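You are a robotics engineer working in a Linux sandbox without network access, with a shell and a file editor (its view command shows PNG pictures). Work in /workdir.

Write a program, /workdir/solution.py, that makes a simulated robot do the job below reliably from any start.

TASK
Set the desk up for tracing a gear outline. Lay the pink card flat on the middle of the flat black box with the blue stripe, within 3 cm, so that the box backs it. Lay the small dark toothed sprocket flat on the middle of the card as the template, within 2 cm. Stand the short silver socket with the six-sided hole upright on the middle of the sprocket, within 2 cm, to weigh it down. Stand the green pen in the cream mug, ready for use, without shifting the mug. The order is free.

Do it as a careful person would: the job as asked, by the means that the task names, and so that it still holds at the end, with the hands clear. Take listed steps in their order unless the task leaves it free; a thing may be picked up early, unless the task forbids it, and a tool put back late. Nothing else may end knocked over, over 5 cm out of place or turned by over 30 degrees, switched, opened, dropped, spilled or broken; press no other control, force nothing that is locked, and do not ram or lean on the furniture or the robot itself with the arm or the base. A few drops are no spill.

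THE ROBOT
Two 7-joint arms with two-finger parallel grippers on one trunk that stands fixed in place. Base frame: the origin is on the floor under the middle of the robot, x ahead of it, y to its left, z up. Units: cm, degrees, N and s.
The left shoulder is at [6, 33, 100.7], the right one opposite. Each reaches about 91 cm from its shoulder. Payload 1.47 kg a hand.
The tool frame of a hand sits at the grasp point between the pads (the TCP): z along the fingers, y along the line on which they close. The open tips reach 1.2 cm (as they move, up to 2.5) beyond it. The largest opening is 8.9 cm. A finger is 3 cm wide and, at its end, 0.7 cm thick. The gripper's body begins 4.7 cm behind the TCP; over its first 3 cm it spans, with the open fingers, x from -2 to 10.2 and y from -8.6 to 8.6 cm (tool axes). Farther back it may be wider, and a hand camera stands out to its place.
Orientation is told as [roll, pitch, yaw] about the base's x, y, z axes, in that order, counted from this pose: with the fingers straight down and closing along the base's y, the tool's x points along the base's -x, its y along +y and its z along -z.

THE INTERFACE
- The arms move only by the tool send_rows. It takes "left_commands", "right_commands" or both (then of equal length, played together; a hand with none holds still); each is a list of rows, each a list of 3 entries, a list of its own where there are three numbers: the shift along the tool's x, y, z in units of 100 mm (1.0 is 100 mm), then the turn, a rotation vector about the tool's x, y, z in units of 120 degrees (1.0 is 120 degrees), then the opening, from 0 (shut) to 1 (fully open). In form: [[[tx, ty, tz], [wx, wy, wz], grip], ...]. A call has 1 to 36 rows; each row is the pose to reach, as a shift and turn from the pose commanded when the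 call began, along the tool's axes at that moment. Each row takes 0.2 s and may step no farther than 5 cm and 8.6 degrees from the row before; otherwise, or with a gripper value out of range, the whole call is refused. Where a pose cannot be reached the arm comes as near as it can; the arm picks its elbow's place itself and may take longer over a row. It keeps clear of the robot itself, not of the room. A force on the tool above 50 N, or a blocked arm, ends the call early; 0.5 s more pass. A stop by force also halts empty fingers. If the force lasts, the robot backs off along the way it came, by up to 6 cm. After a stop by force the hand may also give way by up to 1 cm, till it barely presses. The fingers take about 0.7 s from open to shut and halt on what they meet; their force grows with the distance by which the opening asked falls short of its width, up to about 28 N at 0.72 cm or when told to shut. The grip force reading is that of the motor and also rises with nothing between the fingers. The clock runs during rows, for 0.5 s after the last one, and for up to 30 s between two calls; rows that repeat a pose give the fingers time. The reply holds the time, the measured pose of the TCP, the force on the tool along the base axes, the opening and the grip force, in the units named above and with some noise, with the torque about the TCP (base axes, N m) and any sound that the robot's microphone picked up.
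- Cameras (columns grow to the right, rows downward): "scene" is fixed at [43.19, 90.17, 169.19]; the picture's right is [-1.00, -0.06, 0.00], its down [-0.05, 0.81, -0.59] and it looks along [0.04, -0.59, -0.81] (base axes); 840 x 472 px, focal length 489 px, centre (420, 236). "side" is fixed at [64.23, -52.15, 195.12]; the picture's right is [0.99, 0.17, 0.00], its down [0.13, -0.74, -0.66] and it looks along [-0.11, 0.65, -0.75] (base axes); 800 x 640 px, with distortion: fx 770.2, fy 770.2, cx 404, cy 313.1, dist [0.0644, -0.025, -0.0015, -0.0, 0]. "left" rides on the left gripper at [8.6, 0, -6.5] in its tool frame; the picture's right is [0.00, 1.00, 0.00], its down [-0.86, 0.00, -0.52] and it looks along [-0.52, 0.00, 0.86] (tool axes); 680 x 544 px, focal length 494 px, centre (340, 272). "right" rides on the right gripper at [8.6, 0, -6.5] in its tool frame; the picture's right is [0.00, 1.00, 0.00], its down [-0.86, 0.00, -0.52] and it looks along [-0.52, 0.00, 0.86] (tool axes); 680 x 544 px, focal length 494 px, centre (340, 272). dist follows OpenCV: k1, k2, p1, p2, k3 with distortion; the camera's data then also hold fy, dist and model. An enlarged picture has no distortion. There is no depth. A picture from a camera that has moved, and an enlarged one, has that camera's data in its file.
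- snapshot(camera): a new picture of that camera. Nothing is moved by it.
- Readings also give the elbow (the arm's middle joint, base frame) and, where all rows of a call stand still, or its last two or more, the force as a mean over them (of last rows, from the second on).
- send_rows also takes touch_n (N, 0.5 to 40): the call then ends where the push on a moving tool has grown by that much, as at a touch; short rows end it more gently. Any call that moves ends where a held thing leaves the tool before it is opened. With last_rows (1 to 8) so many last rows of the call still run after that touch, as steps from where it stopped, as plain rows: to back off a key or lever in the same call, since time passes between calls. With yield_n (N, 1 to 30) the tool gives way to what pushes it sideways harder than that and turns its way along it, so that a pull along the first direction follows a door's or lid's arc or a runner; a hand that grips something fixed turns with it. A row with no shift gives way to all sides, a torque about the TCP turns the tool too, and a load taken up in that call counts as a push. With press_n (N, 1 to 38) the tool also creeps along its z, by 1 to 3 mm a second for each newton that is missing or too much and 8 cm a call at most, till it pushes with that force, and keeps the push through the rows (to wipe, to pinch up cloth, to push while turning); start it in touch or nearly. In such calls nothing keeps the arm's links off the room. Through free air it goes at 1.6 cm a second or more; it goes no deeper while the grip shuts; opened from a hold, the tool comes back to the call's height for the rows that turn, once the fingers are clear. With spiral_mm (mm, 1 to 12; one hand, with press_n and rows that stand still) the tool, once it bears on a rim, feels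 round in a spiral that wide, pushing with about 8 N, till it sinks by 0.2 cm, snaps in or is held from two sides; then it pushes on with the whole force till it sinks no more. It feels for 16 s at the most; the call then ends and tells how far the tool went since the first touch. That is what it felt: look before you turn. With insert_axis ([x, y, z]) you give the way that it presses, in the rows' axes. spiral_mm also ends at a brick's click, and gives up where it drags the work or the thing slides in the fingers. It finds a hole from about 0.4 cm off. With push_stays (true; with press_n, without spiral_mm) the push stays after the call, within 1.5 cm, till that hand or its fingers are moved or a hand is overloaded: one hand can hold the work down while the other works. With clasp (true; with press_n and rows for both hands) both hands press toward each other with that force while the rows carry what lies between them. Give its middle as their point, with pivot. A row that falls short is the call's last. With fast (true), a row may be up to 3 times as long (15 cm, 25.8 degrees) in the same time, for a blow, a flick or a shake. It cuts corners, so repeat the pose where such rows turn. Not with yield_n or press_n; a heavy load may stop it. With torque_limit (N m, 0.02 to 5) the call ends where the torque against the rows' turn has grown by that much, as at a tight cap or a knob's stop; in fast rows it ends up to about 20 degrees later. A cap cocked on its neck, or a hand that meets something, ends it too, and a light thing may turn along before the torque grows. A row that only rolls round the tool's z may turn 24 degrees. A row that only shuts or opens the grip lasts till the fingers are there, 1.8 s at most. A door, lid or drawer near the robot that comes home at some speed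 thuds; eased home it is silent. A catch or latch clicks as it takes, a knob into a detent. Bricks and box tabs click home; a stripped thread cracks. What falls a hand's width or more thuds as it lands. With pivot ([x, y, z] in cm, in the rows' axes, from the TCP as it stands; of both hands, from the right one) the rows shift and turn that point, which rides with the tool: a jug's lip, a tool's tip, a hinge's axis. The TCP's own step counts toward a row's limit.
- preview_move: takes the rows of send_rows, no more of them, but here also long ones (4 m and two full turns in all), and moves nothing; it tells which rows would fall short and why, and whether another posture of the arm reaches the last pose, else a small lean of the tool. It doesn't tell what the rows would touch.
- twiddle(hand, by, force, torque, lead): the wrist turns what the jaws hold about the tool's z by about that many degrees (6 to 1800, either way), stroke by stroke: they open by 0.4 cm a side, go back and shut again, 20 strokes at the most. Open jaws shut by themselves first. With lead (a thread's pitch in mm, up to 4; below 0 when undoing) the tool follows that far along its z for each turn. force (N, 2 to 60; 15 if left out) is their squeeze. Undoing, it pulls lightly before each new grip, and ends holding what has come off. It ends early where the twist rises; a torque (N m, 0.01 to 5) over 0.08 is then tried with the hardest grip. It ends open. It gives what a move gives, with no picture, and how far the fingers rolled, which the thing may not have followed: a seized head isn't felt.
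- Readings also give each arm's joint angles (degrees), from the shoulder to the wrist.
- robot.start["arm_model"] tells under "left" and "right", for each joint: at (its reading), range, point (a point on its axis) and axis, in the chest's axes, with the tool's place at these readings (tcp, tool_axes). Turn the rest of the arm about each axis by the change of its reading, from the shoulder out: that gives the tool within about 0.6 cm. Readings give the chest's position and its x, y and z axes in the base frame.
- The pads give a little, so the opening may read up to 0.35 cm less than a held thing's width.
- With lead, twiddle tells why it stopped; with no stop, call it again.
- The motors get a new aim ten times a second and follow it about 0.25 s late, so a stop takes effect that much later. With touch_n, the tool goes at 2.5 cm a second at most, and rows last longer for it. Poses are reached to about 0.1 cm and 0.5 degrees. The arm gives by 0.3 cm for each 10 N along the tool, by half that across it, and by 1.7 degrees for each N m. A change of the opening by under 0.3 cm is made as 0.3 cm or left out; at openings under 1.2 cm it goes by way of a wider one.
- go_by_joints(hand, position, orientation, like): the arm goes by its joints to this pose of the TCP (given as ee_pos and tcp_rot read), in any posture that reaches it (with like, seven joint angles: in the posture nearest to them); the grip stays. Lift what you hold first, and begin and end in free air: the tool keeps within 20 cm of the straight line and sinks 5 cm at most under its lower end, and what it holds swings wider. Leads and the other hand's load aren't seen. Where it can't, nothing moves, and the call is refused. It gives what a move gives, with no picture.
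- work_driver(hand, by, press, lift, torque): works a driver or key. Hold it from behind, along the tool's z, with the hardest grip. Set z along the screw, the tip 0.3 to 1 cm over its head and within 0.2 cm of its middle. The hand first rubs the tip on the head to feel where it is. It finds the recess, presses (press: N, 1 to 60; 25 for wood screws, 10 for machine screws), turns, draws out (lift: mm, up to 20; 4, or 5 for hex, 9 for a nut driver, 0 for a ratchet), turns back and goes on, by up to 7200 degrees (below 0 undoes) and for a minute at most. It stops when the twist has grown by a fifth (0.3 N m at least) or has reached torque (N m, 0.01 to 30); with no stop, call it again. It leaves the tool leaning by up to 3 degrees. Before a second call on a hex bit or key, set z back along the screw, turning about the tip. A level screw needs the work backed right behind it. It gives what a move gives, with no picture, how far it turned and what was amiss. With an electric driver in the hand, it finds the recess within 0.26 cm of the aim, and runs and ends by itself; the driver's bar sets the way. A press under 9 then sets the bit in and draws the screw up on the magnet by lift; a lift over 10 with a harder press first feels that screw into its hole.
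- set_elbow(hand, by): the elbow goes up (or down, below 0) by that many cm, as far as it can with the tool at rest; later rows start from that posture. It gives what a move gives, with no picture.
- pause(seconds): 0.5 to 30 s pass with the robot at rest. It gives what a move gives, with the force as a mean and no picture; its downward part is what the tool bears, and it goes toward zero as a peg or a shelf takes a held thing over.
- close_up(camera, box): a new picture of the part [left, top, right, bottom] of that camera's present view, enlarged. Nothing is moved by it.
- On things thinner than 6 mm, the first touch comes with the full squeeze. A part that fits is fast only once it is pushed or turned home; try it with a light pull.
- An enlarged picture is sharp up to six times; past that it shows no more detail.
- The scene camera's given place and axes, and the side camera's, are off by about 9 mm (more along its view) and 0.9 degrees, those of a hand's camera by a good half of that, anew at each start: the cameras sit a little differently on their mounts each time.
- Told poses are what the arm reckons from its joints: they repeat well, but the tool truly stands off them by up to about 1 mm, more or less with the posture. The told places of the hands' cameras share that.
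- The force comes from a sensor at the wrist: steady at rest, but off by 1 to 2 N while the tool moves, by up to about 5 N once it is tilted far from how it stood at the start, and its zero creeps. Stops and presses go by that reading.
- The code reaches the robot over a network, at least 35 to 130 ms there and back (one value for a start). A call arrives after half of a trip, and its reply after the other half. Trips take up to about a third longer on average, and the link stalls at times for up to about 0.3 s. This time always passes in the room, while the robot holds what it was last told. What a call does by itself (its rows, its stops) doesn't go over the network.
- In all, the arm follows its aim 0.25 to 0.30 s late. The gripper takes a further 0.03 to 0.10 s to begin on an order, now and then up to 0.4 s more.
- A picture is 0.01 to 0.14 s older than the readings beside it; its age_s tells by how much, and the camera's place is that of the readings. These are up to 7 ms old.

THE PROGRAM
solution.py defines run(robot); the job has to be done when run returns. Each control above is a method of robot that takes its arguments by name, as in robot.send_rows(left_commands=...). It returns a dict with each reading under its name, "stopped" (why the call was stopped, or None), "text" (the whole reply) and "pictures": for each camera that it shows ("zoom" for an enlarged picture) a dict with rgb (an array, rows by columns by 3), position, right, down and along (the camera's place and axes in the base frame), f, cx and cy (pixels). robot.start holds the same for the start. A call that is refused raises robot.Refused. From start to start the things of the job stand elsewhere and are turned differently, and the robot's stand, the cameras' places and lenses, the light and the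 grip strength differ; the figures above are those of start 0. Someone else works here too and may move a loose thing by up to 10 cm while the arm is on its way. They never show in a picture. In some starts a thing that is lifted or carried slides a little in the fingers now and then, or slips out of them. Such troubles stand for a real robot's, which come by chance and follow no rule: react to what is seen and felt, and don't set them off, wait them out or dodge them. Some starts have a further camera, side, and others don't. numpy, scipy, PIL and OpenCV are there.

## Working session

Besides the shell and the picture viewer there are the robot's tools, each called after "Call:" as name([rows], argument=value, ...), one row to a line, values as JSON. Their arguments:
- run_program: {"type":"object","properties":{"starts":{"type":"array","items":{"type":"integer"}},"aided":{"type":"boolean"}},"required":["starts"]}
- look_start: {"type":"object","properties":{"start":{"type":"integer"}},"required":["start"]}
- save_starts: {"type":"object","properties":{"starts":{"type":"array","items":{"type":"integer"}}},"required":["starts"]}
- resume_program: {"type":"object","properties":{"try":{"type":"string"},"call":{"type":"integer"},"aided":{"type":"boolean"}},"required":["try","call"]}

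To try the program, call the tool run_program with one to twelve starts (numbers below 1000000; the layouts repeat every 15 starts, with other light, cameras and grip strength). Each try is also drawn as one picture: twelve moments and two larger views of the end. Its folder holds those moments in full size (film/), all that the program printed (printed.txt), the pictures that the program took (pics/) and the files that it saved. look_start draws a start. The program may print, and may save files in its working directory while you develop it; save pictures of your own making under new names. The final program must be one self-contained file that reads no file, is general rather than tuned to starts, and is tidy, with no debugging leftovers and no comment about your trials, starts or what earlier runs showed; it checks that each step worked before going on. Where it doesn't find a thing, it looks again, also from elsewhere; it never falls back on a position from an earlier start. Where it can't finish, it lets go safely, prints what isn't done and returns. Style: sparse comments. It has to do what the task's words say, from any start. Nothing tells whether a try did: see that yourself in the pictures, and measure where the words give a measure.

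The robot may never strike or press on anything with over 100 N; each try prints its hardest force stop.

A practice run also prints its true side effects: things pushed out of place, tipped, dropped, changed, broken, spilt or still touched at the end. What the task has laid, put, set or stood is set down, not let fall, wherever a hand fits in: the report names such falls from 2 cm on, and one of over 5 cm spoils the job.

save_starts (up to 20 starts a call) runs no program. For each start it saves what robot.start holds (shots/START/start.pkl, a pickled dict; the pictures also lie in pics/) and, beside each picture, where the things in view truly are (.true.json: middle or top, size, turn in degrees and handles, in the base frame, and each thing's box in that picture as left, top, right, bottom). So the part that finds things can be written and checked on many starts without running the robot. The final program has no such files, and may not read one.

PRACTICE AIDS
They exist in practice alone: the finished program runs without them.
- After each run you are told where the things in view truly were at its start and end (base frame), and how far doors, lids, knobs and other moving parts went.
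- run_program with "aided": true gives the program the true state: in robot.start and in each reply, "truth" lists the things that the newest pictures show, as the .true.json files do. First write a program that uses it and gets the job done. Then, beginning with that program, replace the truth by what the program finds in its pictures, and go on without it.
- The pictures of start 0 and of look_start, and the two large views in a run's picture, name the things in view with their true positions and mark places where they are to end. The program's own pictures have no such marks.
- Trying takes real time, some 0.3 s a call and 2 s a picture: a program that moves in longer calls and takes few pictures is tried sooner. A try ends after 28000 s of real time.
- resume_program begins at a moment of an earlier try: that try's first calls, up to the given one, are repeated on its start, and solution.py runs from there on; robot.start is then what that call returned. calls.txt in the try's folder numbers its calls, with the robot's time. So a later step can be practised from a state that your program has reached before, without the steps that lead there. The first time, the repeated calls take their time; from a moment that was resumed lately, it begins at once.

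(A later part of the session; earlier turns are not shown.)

View /workdir/v/a.png

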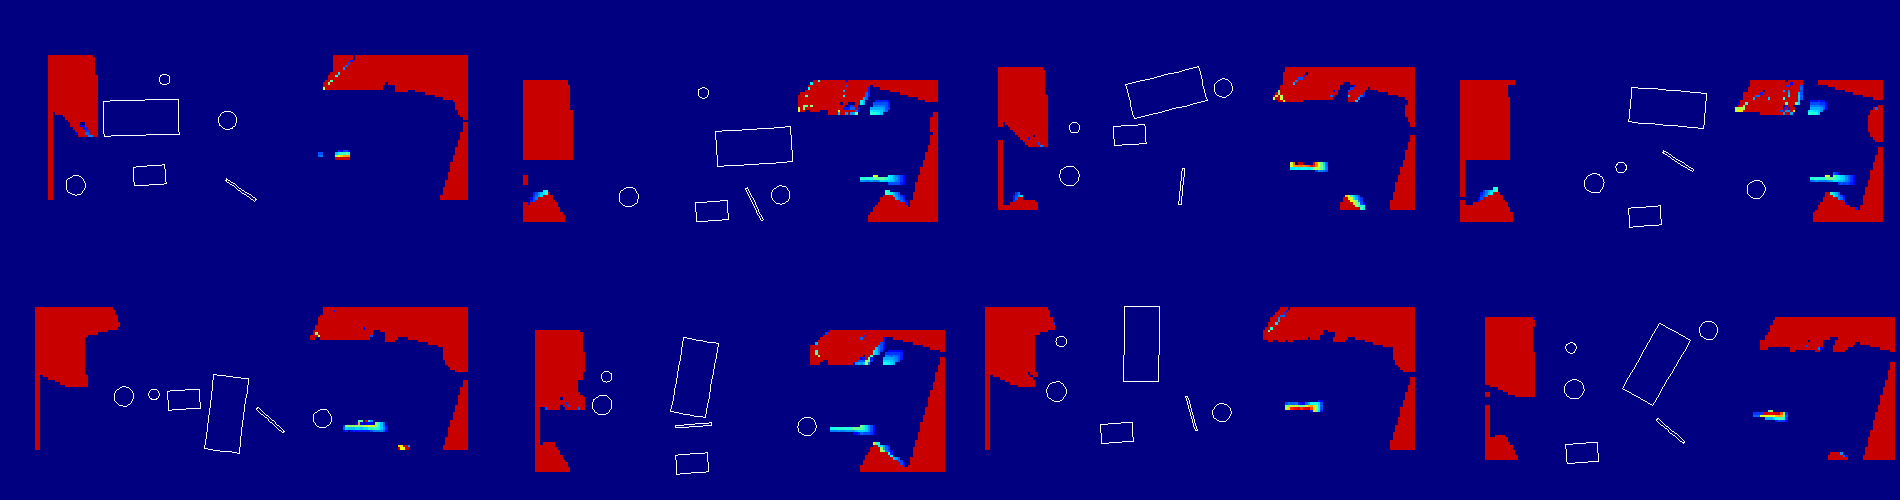

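```bash
cd /workdir && ls && wc -l src/*.py && cat src/00_head.py src/10_model.py
```

```text
data.py
exp
fake.py
mont.py
pics
runs
shots
solution.py
src
start0
summ.py
t1.py
t2.py
t3.py
t4.py
t5.py
util.py
v
  140 src/00_head.py
  155 src/10_model.py
  228 src/20_arm.py
  174 src/30_camera.py
  230 src/40_find.py
  927 total
"""Set a desk up for tracing a gear: card on box, sprocket on card, socket on sprocket, pen in mug.

Lengths are in cm and angles in degrees, in the robot's base frame unless said otherwise.
"""
import heapq
import itertools
from dataclasses import dataclass, replace

import cv2
import numpy as np
from scipy import ndimage, optimize
from scipy.spatial import cKDTree
from scipy.spatial.transform import Rotation

X, Y, Z = np.eye(3)
FINGERS_DOWN = np.diag([-1.0, 1.0, -1.0])
FULL_OPENING = 8.87
CAMERA_MOUNT = np.array([8.6, 0.0, -6.5])
CAMERA_SLANT = 31.0

# Length (along the thing's yaw), width and height. The pen's yaw points at its tip.
SIZES = {
    "box": (30.0, 14.0, 4.0),
    "card": (12.7, 7.6, 0.2),
    "sprocket": (7.3, 7.3, 0.6),
    "socket": (4.2, 4.2, 3.6),
    "pen": (14.2, 1.0, 1.0),
    "mug": (7.8, 7.8, 9.5),
}
ROUND = ("sprocket", "socket", "mug")


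class Setback(Exception):
    """A step did not work; it may be tried again."""


# ---------------------------------------------------------------- geometry

def turn(axis, degrees):
    return Rotation.from_rotvec(np.radians(degrees) * np.asarray(axis, float)).as_matrix()


def aim(heading, lean=0.0, roll=0.0):
    """Tool axes: fingers down, leaning towards the heading, the camera on the far side from it."""
    return turn(Z, heading) @ turn(Y, -lean) @ FINGERS_DOWN @ turn(Z, roll)


def along(degrees):
    angle = np.radians(degrees)
    return np.stack([np.cos(angle), np.sin(angle), np.zeros_like(angle)], -1)


def bearing(vector):
    return float(np.degrees(np.arctan2(vector[1], vector[0])))


def wrap(degrees, period=360.0):
    return (degrees + period / 2) % period - period / 2


def norm(vectors):
    return np.linalg.norm(vectors, axis=-1)


def apart(a, b):
    return float(norm(a[:2] - b[:2]))


def angle_between(axes, other):
    return float(np.degrees(Rotation.from_matrix(axes.T @ other).magnitude()))


def between(start, end, stride, swing):
    """Poses from just after start up to end, at most stride cm and swing degrees apart."""
    (p, axes), (q, end_axes) = start, end
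    spin = Rotation.from_matrix(axes.T @ end_axes).as_rotvec(degrees=True)
    count = max(1, int(np.ceil(max(norm(q - p) / stride, norm(spin) / swing))))
    return [(p + (q - p) * t, axes @ turn(spin, t)) for t in np.arange(1, count + 1) / count]


def box_distance(offsets, half):
    beyond = np.abs(offsets) - half
    return norm(np.maximum(beyond, 0)) + np.minimum(beyond.max(-1), 0)


@dataclass
class Thing:
    name: str
    foot: np.ndarray
    yaw: float = 0.0
    score: float = 1.0

    @property
    def size(self):
        return np.array(SIZES[self.name])

    @property
    def top(self):
        return self.foot + Z * self.size[2]

    @property
    def middle(self):
        return self.foot + Z * self.size[2] / 2

    def place(self, local):
        return self.foot + np.asarray(local, float) @ turn(Z, self.yaw).T

    def local(self, points):
        return (points - self.foot) @ turn(Z, self.yaw)

    def outline(self, grow=0.0, count=32):
        half = self.size[:2] / 2 + grow
        ring = along(np.arange(count) * 360.0 / count)
        if self.name not in ROUND:
            ring /= np.abs(ring).max(1, keepdims=True)
        return self.place(ring * [*half, 0.0])

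    def covers(self, points, grow=0.0):
        level = points * [1, 1, 0] + Z * self.middle[2]
        return self.distance(level) <= grow if grow >= 0 else \
            box_distance(self.local(points)[..., :2], self.size[:2] / 2) <= grow

    def distance(self, points):
        offsets, half = self.local(points) - Z * self.size[2] / 2, self.size / 2
        if self.name not in ROUND:
            return box_distance(offsets, half)
        return box_distance(np.stack([norm(offsets[..., :2]), offsets[..., 2]], -1), half[1:])

    def spheres(self):
        """Rows of x, y, z and radius that roughly fill the thing."""
        length, width, height = self.size
        if self.name == "socket":
            return np.array([[*self.middle, 2.3]])
        if self.name == "pen":
            points = self.place(np.outer(np.linspace(-0.47, 0.47, 7), X * length))
        else:
            points = self.outline(-height / 2, 16)
        return np.column_stack([points + Z * height / 2, np.full(len(points), height / 2)])


# ---------------------------------------------------------------- the robot's shape and kinematics

def tip_reach(opening):
    return float(np.interp(opening, [0, 1.8, 3.6, 5.3, 7.1, 8.9], [2.55, 2.58, 2.5, 2.3, 1.9, 1.27]))


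def finger_spheres(opening):
    reach, pad = tip_reach(opening), opening / 2
    return np.array([[x, side * (pad + out), reach - back, radius]
                     for side in (1, -1) for x in (-1.05, 0, 1.05)
                     for out, back, radius in ((0.35, 0.45, 0.45), (0.7, 1.9, 0.65))])


def hand_spheres(opening):
    reach, pad = tip_reach(opening), opening / 2
    elbow_y, elbow_z = (np.interp(opening, [0, 2.7, 8.9], v) for v in ([4.4, 5.5, 7.7], [-4.4, -4.8, -6.8]))
    paired = [[0, pad + 0.9, reach - 3.9, 1.3], [0, (pad + elbow_y) / 2 + 0.4, (reach + elbow_z) / 2 - 2.2, 1.0],
              [0, elbow_y, elbow_z, 1.0], [0, 2.6, -7.0, 3.0], [0, 1.8, -12.0, 3.8]]
    single = [[-4.2, 0, -9.4, 2.0], [-4.2, 0, -11.2, 2.0], [9.5, 0, -8.2, 2.2], [6.0, 0, -11.0, 1.3],
              [0, 0, -17.0, 4.6], [0, 0, -21.5, 4.3], [0, 0, -26.0, 4.3]]
    return np.vstack([paired, np.array(paired) * [1, -1, 1, 1], single])


def carried(spheres, tcp, axes):
    """Spheres given in the tool frame, placed for each of several tool poses."""
    centres = tcp[:, None] + np.einsum("nij,sj->nsi", axes, spheres[:, :3])
    return np.concatenate([centres, np.broadcast_to(spheres[:, 3:], (*centres.shape[:2], 1))], -1)


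def sphere_gap(a, b):
    return (norm(a[..., :, None, :3] - b[..., None, :, :3]) - a[..., :, None, 3] - b[..., None, :, 3]).min((-1, -2))


def trunk_distance(points):
    """Distance to the plate that carries the arms and to the mast on it."""
    plate = box_distance(points - [2.0, 0.0, 37.0], np.array([15.5, 47.0, 37.0]))
    return np.minimum(plate, norm(points[..., :2] - [-10.0, 0.0]) - 3.0)


class Chain:
    def __init__(self, start, side):
        model = start["arm_model"][side]
        origin, chest = np.array(start["chest position"]), np.array(start["chest axes"])
        self.zero = np.array(model["at"])
        self.points = origin + np.array(model["point"]) @ chest
        self.axes = np.array(model["axis"]) @ chest
        self.axes /= norm(self.axes)[:, None]
        self.tcp = origin + np.array(model["tcp"]) @ chest
        self.tool = Rotation.from_matrix((np.array(model["tool_axes"]) @ chest).T).as_matrix()
        self.low, self.high = np.array(model["range"]).T + [[4.0], [-4.0]]
        # Neither stretched straight nor folded on itself.
        self.low[3], self.high[3], self.high[5] = 34.0, 166.0, 150.0
        self.shoulder = self.points[0]
        self.column = np.array([[*self.shoulder - Z * drop, radius]
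                                for drop, radius in ((0, 9.5), (8, 7.0), (15, 6.0), (22, 6.5))])

    def forward(self, joints):
        joints = np.atleast_2d(joints)
        spin, shift = np.tile(np.eye(3), (len(joints), 1, 1)), np.zeros((len(joints), 3))
        points, axes = np.empty((2, len(joints), 7, 3))
        for i, angle in enumerate(np.radians(joints - self.zero).T[:, :, None, None]):
            points[:, i], axes[:, i] = spin @ self.points[i] + shift, spin @ self.axes[i]
            cross = np.cross(np.eye(3), self.axes[i])
            spin = spin @ (np.eye(3) + np.sin(angle) * cross + (1 - np.cos(angle)) * (cross @ cross))
            shift = points[:, i] - spin @ self.points[i]
        return spin @ self.tcp + shift, spin @ self.tool, points, axes

    def solve(self, joints, tcp, tool, rounds=8):
        """Least-motion postures near the given ones that reach the poses, and which of them do."""
        joints, miss = np.array(joints, float), np.zeros(len(joints))
        live = np.arange(len(joints))
        for _ in range(rounds):
            at, facing, points, axes = self.forward(joints[live])
            twist = Rotation.from_matrix(tool[live] @ facing.transpose(0, 2, 1), ).as_rotvec()
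            error = np.hstack([tcp[live] - at, 20 * twist])
            miss[live] = norm(error)
            slopes = np.concatenate([np.cross(axes, at[:, None] - points), 20 * axes], -1)
            stiff = slopes.transpose(0, 2, 1) @ slopes + np.eye(6) * (0.5 + miss[live, None, None])
            step = np.degrees(slopes @ np.linalg.solve(stiff, error[..., None]))[..., 0]
            joints[live] += step * np.minimum(1, 25 / (np.abs(step).max(1, keepdims=True) + 1e-9))
            joints[:, 1::2] = np.clip(joints[:, 1::2], self.low[1::2], self.high[1::2])
            live = live[miss[live] > 0.03]
            if not len(live):
                break
        return joints, miss < 0.06

    def seeds(self, tcp, tool):
        """Elbow-up postures from which to search for each pose: (poses, seeds, 7)."""
        wrist = tcp - 24 * tool[:, :, 2] - self.shoulder
        swing = np.degrees(np.arctan2(wrist[:, 1], wrist[:, 0])) * self.axes[0, 2]
        far = norm(wrist[:, :2])
        seeds = []
        for swivel, roll in itertools.product((-35, 0, 35), (-80, 0, 80)):
            seed = np.zeros((len(tcp), 7))
            seed[:, 0] = swing - swivel * self.axes[0, 2]
            seed[:, 1] = np.interp(far, [15, 70], [-15, 60]) + abs(swivel) / 2
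            seed[:, 2:6] = swivel, 0, roll, 70
            seed[:, 3] = np.interp(far, [15, 70], [140, 55])
            facing, axes = self.forward(seed)[1::2]
            twist = Rotation.from_matrix(tool @ facing.transpose(0, 2, 1)).as_quat()
            seed[:, 6] = wrap(2 * np.degrees(np.arctan2((twist[:, :3] * axes[:, 6]).sum(1), twist[:, 3])))
            seeds.append(seed)
        return np.stack(seeds, 1)

    def links(self, points, axes, tcp, tool):
        """Spheres on the upper arm (4), forearm (4) and wrist (4)."""
        shoulder, upper, elbow, wrist = (points[:, i] for i in (0, 2, 3, 4))
        back = axes[:, 4] * np.sign(((elbow - wrist) * axes[:, 4]).sum(1, keepdims=True))
        centres = [shoulder + (upper - shoulder) * t for t in (0.35, 0.65, 0.95)] + [elbow]
        centres += [wrist + back * d for d in (31, 23, 16, 9)]
        centres += [wrist + axes[:, 5] * 4, wrist - axes[:, 5] * 4, wrist, (wrist + tcp - 24.7 * tool[:, :, 2]) / 2]
        radii = np.array([8.0, 6.5, 6.0, 9.0, 7.0, 5.5, 5.5, 6.5, 4.3, 4.3, 4.5, 4.5])
        centres = np.stack(centres, 1)
        return np.concatenate([centres, np.broadcast_to(radii[:, None], (*centres.shape[:2], 1))], -1)


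class Room:
    """What the arms must keep off. Until it is surveyed, all the space over a desk counts as taken."""

    def __init__(self):
        self.level, self.front, self.back, self.ends = 104.0, 22.0, 80.0, (-75.0, 68.0)
        self.clutter = None
        self.things = {}
        self.pen_in_mug = False

    def distance(self, points, skip=()):
        x, y, z = np.moveaxis(points, -1, 0)
        gaps = [self.back - x, y - self.ends[0], self.ends[1] - y]
        # Cupboards and shelves hang on the wall above the desk.
        for depth, height in ((13.0, 121.0), (28.0, 147.0)):
            gaps.append(self._corner(self.back - depth - x, height - z))
        if "desk" not in skip:
            gaps.append(self._corner(self.front - x, z - self.level))
        if self.clutter is None:
            gaps.append(self._corner(52.0 - x, z - 116.0))
        else:
            gaps.append(self.clutter.query(points, distance_upper_bound=16.0)[0] - 0.5)
        for name, thing in self.things.items():
            if name not in skip:
                gaps.append(thing.distance(points))
        if "mug" in self.things and "mug" not in skip:
            mug = self.things["mug"]
            gaps.append(norm(points - mug.place([5.2, 0, 5.5])) - 3.0)
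            if self.pen_in_mug:
                gaps.append(norm(points - mug.top) - 7.5)
        return np.min(gaps, 0)

    @staticmethod
    def _corner(a, b):
        return np.hypot(np.maximum(a, 0), np.maximum(b, 0)) + np.minimum(np.maximum(a, b), 0)

    def gap(self, spheres, skip=()):
        return (self.distance(spheres[..., :3], skip) - spheres[..., 3]).min(-1)
```

```bash
cd /workdir && cat src/20_arm.py src/30_camera.py
```

```text
# ---------------------------------------------------------------- moving

JOINT_WEIGHTS = np.array([1.0, 1.0, 0.8, 0.8, 0.6, 0.6, 0.3])


@dataclass
class Approach:
    """Tool poses from free air to where the work is done."""
    poses: list
    opening: float
    touches: tuple = ()
    load: np.ndarray = None
    cost: float = 0.0
    tag: object = None
    joints: np.ndarray = None


class Arm:
    def __init__(self, robot, side, readings, room):
        self.robot, self.side, self.readings, self.room = robot, side, readings, room
        self.chain = Chain(robot.start, side)
        self.sign = 1 if side == "left" else -1
        self.other = None
        self.grip = min(1.0, self.opening / FULL_OPENING)
        self.commanded = self.pose
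        self.load = None
        self.random = np.random.default_rng(0)

    @property
    def pose(self):
        facing = Rotation.from_euler("xyz", self.readings[f"{self.side}_tcp_rot"], degrees=True)
        return np.array(self.readings[f"{self.side}_ee_pos"]), facing.as_matrix() @ FINGERS_DOWN

    @property
    def joints(self):
        return np.array(self.readings[f"{self.side}_joint angles"])

    @property
    def opening(self):
        return self.readings[f"{self.side}_opening"]

    @property
    def resting(self):
        return np.array([30.0 * self.sign * self.chain.axes[0, 2], -40, 0, 100, 0, 105, 0])

    def spheres(self, joints=None):
        tcp, tool, points, axes = self.chain.forward(self.joints if joints is None else joints)
        hand = np.vstack([hand_spheres(FULL_OPENING), finger_spheres(self.opening)])
        return np.vstack([self.chain.column, self.chain.links(points, axes, tcp, tool)[0],
                          carried(hand, tcp, tool)[0]])

    def hand_gap(self, tcp, tool, opening, touches=(), load=None):
        tips = finger_spheres(opening) if load is None else np.vstack([finger_spheres(opening), load])
        return np.minimum(self.room.gap(carried(hand_spheres(opening), tcp, tool), touches[:1]),
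                          self.room.gap(carried(tips, tcp, tool), touches) + 0.5)

    def gap(self, joints, opening, touches=(), load=None, other=None):
        """Clearance of whole postures from the room and from the robot itself."""
        tcp, tool, points, axes = self.chain.forward(joints)
        links = self.chain.links(points, axes, tcp, tool)
        hand = carried(np.vstack([hand_spheres(opening), [0, 0, 0, opening / 2 + 2]]), tcp, tool)
        whole = np.concatenate([links, hand], 1)
        return np.min([
            self.hand_gap(tcp, tool, opening, touches, load),
            self.room.gap(links),
            (trunk_distance(whole[..., :3]) - whole[..., 3]).min(1),
            sphere_gap(whole[:, 5:], self.chain.column),
            sphere_gap(hand, links[:, :6]) + 1.0,
            sphere_gap(whole, self.other.spheres(other)) - 1.0,
        ], 0)

    def rank(self, approaches, near=None):
        """The approaches that this arm can follow, each with its best posture, cheapest first."""
        near = self.joints if near is None else near
        usable = []
        for one in approaches:
            tcp, tool = (np.array(part) for part in zip(*one.poses))
            reachable = norm(tcp - 24.7 * tool[:, :, 2] - self.chain.shoulder).max() < 72.5
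            if reachable and self.hand_gap(tcp, tool, one.opening, one.touches, one.load).min() > 0.4:
                usable.append(one)
        if not usable:
            return []
        tcp, tool = (np.array([[pose[i] for pose in one.poses] for one in usable]) for i in (0, 1))
        seeds = self.chain.seeds(tcp[:, -1], tool[:, -1])
        seeds = np.concatenate([seeds, np.tile(near, (len(usable), 1, 1))], 1)
        owner = np.repeat(np.arange(len(usable)), seeds.shape[1])
        joints, good = self.chain.solve(seeds.reshape(-1, 7), tcp[owner, -1], tool[owner, -1], 30)
        joints, track = wrap(joints), []
        for k in reversed(range(tcp.shape[1])):
            moved, reached = self.chain.solve(joints, tcp[owner, k], tool[owner, k], 10)
            good &= reached & (np.abs(moved - joints).max(1) < 50)
            joints = moved
            track.append(joints)
        track = np.stack(track, 1)
        margin = np.minimum(track - self.chain.low, self.chain.high - track).min(1)
        good &= margin.min(1) > 0.5
        ranked = []
        for index in np.unique(owner[good]):
            one, rows = usable[index], np.flatnonzero(good & (owner == index))
            gap = self.gap(track[rows].reshape(-1, 7), one.opening, one.touches, one.load, self.other.resting)
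            gap = gap.reshape(len(rows), -1).min(1)
            elbow = self.chain.forward(joints[rows])[2][:, 3, 2] - self.chain.shoulder[2]
            cost = (one.cost + 12 * np.exp(-gap / 1.3) + 4 * np.exp(-margin[rows] / 8).sum(1)
                    + np.maximum(0, 16 - elbow) / 6 + norm((joints[rows] - near) * JOINT_WEIGHTS) / 60)
            cost[gap < 0.4] = np.inf
            if np.isfinite(cost.min()):
                ranked.append(replace(one, cost=float(cost.min()), joints=joints[rows[cost.argmin()]]))
        return sorted(ranked, key=lambda one: one.cost)

    def route(self, goal, opening):
        """Postures joined by clear straight lines in joint space, found on a lazily checked roadmap."""
        start = self.joints
        end_gaps = self.gap(np.array([start, goal]), opening, load=self.load)

        def clear(joints):
            needed = np.full(len(joints), 3.0)
            for end, gap in zip((start, goal), end_gaps):
                needed = np.minimum(needed, gap - 0.4 + norm((joints - end) * JOINT_WEIGHTS) / 12)
            fine = self.gap(joints, opening, load=self.load) >= needed
            if self.load is not None:
                ends = self.chain.forward(np.array([start, goal]))[0]
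                tcp = self.chain.forward(joints)[0]
                fine &= (tcp[:, 0] > min(self.room.front + 4, ends[:, 0].min() - 0.5))
            return fine

        def passable(a, b):
            count = 2 + int(norm((b - a) * JOINT_WEIGHTS) / 1.5)
            return clear(np.linspace(a, b, count)).all()

        if passable(start, goal):
            return [goal]
        for spread in (12.0, 25.0, 45.0):
            nodes = start + (goal - start) * self.random.random((240, 1))
            nodes += self.random.normal(0, 1, nodes.shape) * spread * self.random.random((240, 1))
            nodes = np.clip(nodes, self.chain.low, self.chain.high)
            nodes = np.vstack([start, goal, nodes[clear(nodes)][:120]])
            lengths = norm((nodes[:, None] - nodes) * JOINT_WEIGHTS) + 15
            queue, parent, checks = [(0.0, 0.0, 0, 0)], {}, 0
            while queue and 1 not in parent and checks < 900:
                _, so_far, node, before = heapq.heappop(queue)
                if node in parent:
                    continue
                checks += 1
                if node == 0 or passable(nodes[before], nodes[node]):
                    parent[node] = before
                    for nxt in set(range(len(nodes))) - set(parent):
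                        total = so_far + lengths[node, nxt]
                        heapq.heappush(queue, (total + 1.5 * lengths[nxt, 1] * (nxt != 1), total, nxt, node))
            if 1 in parent:
                path = [1]
                while parent[path[0]]:
                    path.insert(0, parent[path[0]])
                return list(nodes[path])
        raise Setback(f"no clear way for the {self.side} arm")

    def travel(self, goal):
        if np.abs(goal - self.joints).max() < 0.5:
            return
        for waypoint in self.route(goal, self.opening):
            start = self.joints
            count = int(np.ceil(np.abs((waypoint - start) * JOINT_WEIGHTS).max() / 55))
            for joints in np.linspace(start, waypoint, count + 1)[1:]:
                self._hop(joints)

    def _hop(self, joints, splits=2):
        tcp, tool = (part[0] for part in self.chain.forward(joints)[:2])
        facing = Rotation.from_matrix(tool @ FINGERS_DOWN).as_euler("xyz", degrees=True)
        try:
            reply = self.robot.go_by_joints(hand=self.side, position=tcp.tolist(), orientation=facing.tolist(),
                                            like=joints.tolist())
        except self.robot.Refused as refusal:
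            if not splits:
                raise Setback(f"the {self.side} arm refused a move: {refusal}")
            self._hop((self.joints + joints) / 2, splits - 1)
            return self._hop(joints, splits - 1)
        if self._take(reply, (tcp, tool)):
            raise Setback(f"the {self.side} arm was stopped: {reply['stopped']}")

    def _take(self, reply, target):
        self.readings.update(reply)
        tcp, tool = self.pose
        arrived = norm(tcp - target[0]) < 0.25 and angle_between(tool, target[1]) < 1.0
        self.commanded = target if arrived and not reply["stopped"] else (tcp, tool)
        return reply["stopped"]

    def play(self, rows, **options):
        """Play rows of (position, axes, grip); returns why they were stopped, if they were."""
        for first in range(0, len(rows), 36):
            batch = rows[first:first + 36]
            origin, frame = self.commanded
            commands = [[(frame.T @ (tcp - origin) / 10).tolist(),
                         (Rotation.from_matrix(frame.T @ tool).as_rotvec(degrees=True) / 120).tolist(),
                         float(grip)] for tcp, tool, grip in batch]
            try:
                reply = self.robot.send_rows(**{f"{self.side}_commands": commands}, **options)
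            except self.robot.Refused as refusal:
                raise Setback(f"the {self.side} arm refused a move: {refusal}")
            self.grip = batch[-1][2]
            stopped = self._take(reply, batch[-1][:2])
            if stopped:
                return stopped
        return None

    def rows(self, poses, stride=3.0, swing=6.0, opening=None):
        steps = [step for a, b in zip([self.commanded, *poses], poses) for step in between(a, b, stride, swing)]
        last = self.grip if opening is None else min(1.0, opening / FULL_OPENING)
        return [(*step, grip) for step, grip in zip(steps, np.linspace(self.grip, last, len(steps) + 1)[1:])]

    def move(self, *poses, stride=3.0, opening=None):
        stopped = self.play(self.rows(poses, stride, opening=opening))
        if stopped:
            raise Setback(f"the {self.side} arm was stopped: {stopped}")
        if norm(self.pose[0] - poses[-1][0]) > 0.7:
            raise Setback(f"the {self.side} arm fell short")

    def feel(self, pose, force=2.5, stride=0.4):
        """Go slowly towards the pose; returns whether something was touched on the way."""
        stopped = self.play(self.rows([pose], stride, 2.0), touch_n=force)
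        if stopped and "force" not in stopped:
            raise Setback(f"the {self.side} arm was stopped: {stopped}")
        return bool(stopped)

    def set_opening(self, opening):
        grip = min(1.0, opening / FULL_OPENING)
        if abs(grip - self.grip) > 0.01:
            self.play([(*self.commanded, grip)])


# ---------------------------------------------------------------- cameras

BEHIND = -1e4


def ramp(values, zero, one):
    return np.clip((values - zero) / (one - zero), 0, 1).astype(np.float32)


def tones(rgb):
    """Log brightness, warmth (red over blue) and greenness of each pixel."""
    red, green, blue = cv2.split(np.log(cv2.GaussianBlur(rgb.astype(np.float32), (0, 0), 0.8) + 3))
    return cv2.merge([green, red - blue, green - (red + blue) / 2])


class Picture:
    """A hand camera's picture, as maps of colours told apart from the desk's brown."""

    def __init__(self, data, camera, pose, opening, desk_tone=None, load=None):
        self.camera = camera
        self.rgb = np.ascontiguousarray(data["rgb"], np.uint8)
        self.told_eye = np.array(data["position"], float)
        self.told_axes = Rotation.from_matrix(np.array([data["right"], data["down"], data["along"]]).T).as_matrix()
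        self.lens = np.array([[data["f"], 0, data["cx"] - 0.5], [0, data["f"], data["cy"] - 0.5], [0, 0, 1]])
        self.pose, self.opening, self.load = pose, opening, load
        self.set_mount(np.zeros(6))
        self.mask_hand(0.7)

        raw = tones(self.rgb)
        some = raw[::4, ::4].reshape(-1, 3)
        brown = some[(some[:, 1] > 0.42) & (np.abs(some[:, 2] - 0.1) < 0.1)]
        self.desk_tone = np.median(brown, 0) if len(brown) > 1500 or desk_tone is None else desk_tone
        light, warm, green = cv2.split(raw - self.desk_tone)
        cool, blue, pink = ramp(warm, -0.12, -0.26), ramp(warm, -0.9, -1.2), ramp(green, -0.14, -0.26)
        pink *= ramp(light, -0.8, -0.5) * (1 - blue)
        leafy = ramp(green, 0.09, 0.2)
        dark = np.maximum(cool * ramp(light, -0.1, -0.35), ramp(light, -1.0, -1.3)) * (1 - pink)
        self.maps = {
            "light": light, "pink": pink, "blue": blue, "green": leafy,
            "dark": dark * (1 - blue) * (1 - leafy),
            "black or blue": np.maximum(dark, blue),
            "grey": ramp(warm, -0.15, -0.3) * (1 - blue) * (1 - pink) * (1 - leafy),
            "cream": ramp(warm, -0.05, -0.13) * ramp(warm, -0.55, -0.4) * ramp(light, -0.2, 0.1) * (1 - pink),
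            "desk": ramp(np.abs(warm), 0.2, 0.12) * ramp(np.abs(green), 0.09, 0.05) * ramp(light, -1.3, -1.0),
        }

    def mask_hand(self, margin):
        tcp, tool = self.pose
        reach, pad = tip_reach(self.opening), self.opening / 2
        shapes = [np.array(list(itertools.product(
            (-1.5 - margin, 1.5 + margin), (side * (pad - margin), side * (pad + thickness + margin)), (-3.5, end + margin))))
            for side in (1, -1) for thickness, end in ((0.7, reach), (1.4, reach - 1.0))]
        if self.load is not None:
            corners = np.vstack([np.eye(3), -np.eye(3)])
            shapes.append((self.load[:, None, :3] + corners * (self.load[:, None, 3:] + 0.5)).reshape(-1, 3))
        self.unblocked = np.ones(self.rgb.shape[:2], np.uint8)
        for shape in shapes:
            pixels = self.pixels(tcp + shape @ tool.T)
            pixels = np.clip(pixels[pixels[:, 0] != BEHIND], -5000, 5000)
            if len(pixels) > 2:
                cv2.fillConvexPoly(self.unblocked, cv2.convexHull(pixels.astype(np.int32)), 0)

    def set_mount(self, mount):
        self.eye = self.told_eye + self.told_axes @ mount[:3]
        self.axes = self.told_axes @ turn(mount[3:], 1.0)

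    def pixels(self, points):
        seen = (points - self.eye) @ self.axes
        depth = seen[..., 2:]
        return np.where(depth > 1, seen[..., :2] / np.maximum(depth, 1) * self.lens.diagonal()[:2] + self.lens[:2, 2], BEHIND)

    def rays(self, pixels):
        flat = (pixels - self.lens[:2, 2]) / self.lens.diagonal()[:2]
        rays = np.concatenate([flat, np.ones_like(flat[..., :1])], -1) @ self.axes.T
        return rays / norm(rays)[..., None]

    def on_level(self, pixels, z):
        rays = self.rays(np.asarray(pixels, float))
        return self.eye + rays * (z - self.eye[2]) / np.minimum(rays[..., 2:], -0.02)

    def sample(self, image, points, nearest=False):
        """Values of an image of this picture's size where the points appear; zero outside it."""
        at = self.pixels(points).astype(np.float32).reshape(-1, 2)
        padded = np.pad(at, ((0, -len(at) % 256), (0, 0))).reshape(-1, 256, 2)
        values = cv2.remap(image, padded, None, cv2.INTER_NEAREST if nearest else cv2.INTER_LINEAR)
        return values.reshape(-1, *image.shape[2:])[:len(at)].reshape(*points.shape[:-1], *image.shape[2:])


def closest_points(eyes, rays):
    """For pairs of rays (2, n, 3): the midpoints where they pass each other and their miss in radians."""
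    base, normal = eyes[1] - eyes[0], np.cross(*rays)
    reach = [(np.cross(base, ray) * normal).sum(1) / ((normal ** 2).sum(1) + 1e-9) for ray in rays[::-1]]
    middle = (eyes[0] + rays[0] * reach[0][:, None] + eyes[1] + rays[1] * reach[1][:, None]) / 2
    return middle, (base * normal).sum(1) / (norm(normal) + 1e-9) / np.maximum(np.hypot(*reach), 10.0)


class Calibration:
    """How each hand camera truly sits on its mount, and the desk's height, from features seen twice."""

    def __init__(self, pictures):
        self.pictures = pictures
        features = [self._features(picture) for picture in pictures]
        matches = []
        for i, j in itertools.combinations(range(len(pictures)), 2):
            (at, codes, bare), (other_at, other_codes, other_bare) = features[i], features[j]
            if min(len(at), len(other_at)) > 2 and norm(pictures[i].eye - pictures[j].eye) > 6:
                matches += [((i, j), (at[best.queryIdx], other_at[best.trainIdx]),
                             bare[best.queryIdx] and other_bare[best.trainIdx])
                            for best, second in cv2.BFMatcher().knnMatch(codes, other_codes, k=2)
                            if best.distance < 0.75 * second.distance]
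        if len(matches) < 40:
            raise Setback("too little was seen twice to find the desk")
        owners, pixels, self.bare = (np.array(part) for part in zip(*matches))
        self.owners, self.pixels = owners.T, pixels.transpose(1, 0, 2)
        self.values = np.zeros(12)
        for gate, noise in ((0.04, 0.006), (0.012, 0.002), (0.005, 0.0012)):
            self._adjust(gate, noise)
        heights = np.sort(self._meet(self.values)[0][self._on_desk(), 2])
        crowd = np.searchsorted(heights, heights + 0.8) - np.searchsorted(heights, heights - 0.8)
        if crowd.max(initial=0) < 8:
            raise Setback("the desk's top was not found")
        self.level = float(np.median(heights[np.abs(heights - heights[crowd.argmax()]) < 1.2]))

    @staticmethod
    def _features(picture):
        """Keypoints, their descriptors and whether each lies on the bare desk."""
        grey = cv2.GaussianBlur(cv2.cvtColor(picture.rgb, cv2.COLOR_RGB2GRAY), (0, 0), 0.8)
        bare = (cv2.blur(picture.maps["desk"], (15, 15)) > 0.85).astype(np.uint8)
        light = cv2.GaussianBlur(picture.maps["light"], (0, 0), 1.5)
        stains = np.clip(128 + 700 * (light - cv2.GaussianBlur(light, (0, 0), 14)), 0, 255).astype(np.uint8)
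        at, codes, flags = [], [], []
        for image, flag in ((cv2.createCLAHE(2.0, (4, 4)).apply(grey), False), (stains, True)):
            keys, found = cv2.SIFT_create(900, contrastThreshold=0.015).detectAndCompute(
                image, picture.unblocked * (bare == flag))
            if keys:
                at += [key.pt for key in keys]
                codes += list(found)
                flags += [flag] * len(keys)
        return np.array(at) - 0.25, np.array(codes), flags

    def mount(self, side):
        return self.values[:6] if side == "left" else self.values[6:]

    def _meet(self, values):
        eyes, rays = np.empty((2, *self.owners.shape, 3))
        for i, picture in enumerate(self.pictures):
            picture.set_mount(values[:6] if picture.camera == "left" else values[6:])
            mine = self.owners == i
            eyes[mine], rays[mine] = picture.eye, picture.rays(self.pixels[mine])
        return closest_points(eyes, rays)

    def _on_desk(self):
        points, miss = self._meet(self.values)
        return self.bare & (np.abs(miss) < 0.005) & (points[:, 2] > 50)

    def _adjust(self, gate, noise, flat=None, level=0.0):
        kept = np.abs(self._meet(self.values)[1]) < gate
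        spread = np.tile([0.4, 0.4, 0.6, 0.5, 0.5, 0.5], 2)

        def misfits(values):
            points, miss = self._meet(values)
            off = [] if flat is None else (points[flat, 2] - level) / 0.3
            return np.concatenate([np.arcsinh(2 * np.concatenate([miss[kept] / noise, off])) / 2, 2 * values / spread])

        self.values = optimize.least_squares(misfits, self.values).x
        self._meet(self.values)

    def pin_level(self, level):
        """Refine the mounts with the desk's height as it was felt."""
        flat = self._on_desk() & (np.abs(self._meet(self.values)[0][:, 2] - self.level) < 1.5)
        self._adjust(0.005, 0.0012, flat, level)
        self.level = level
```

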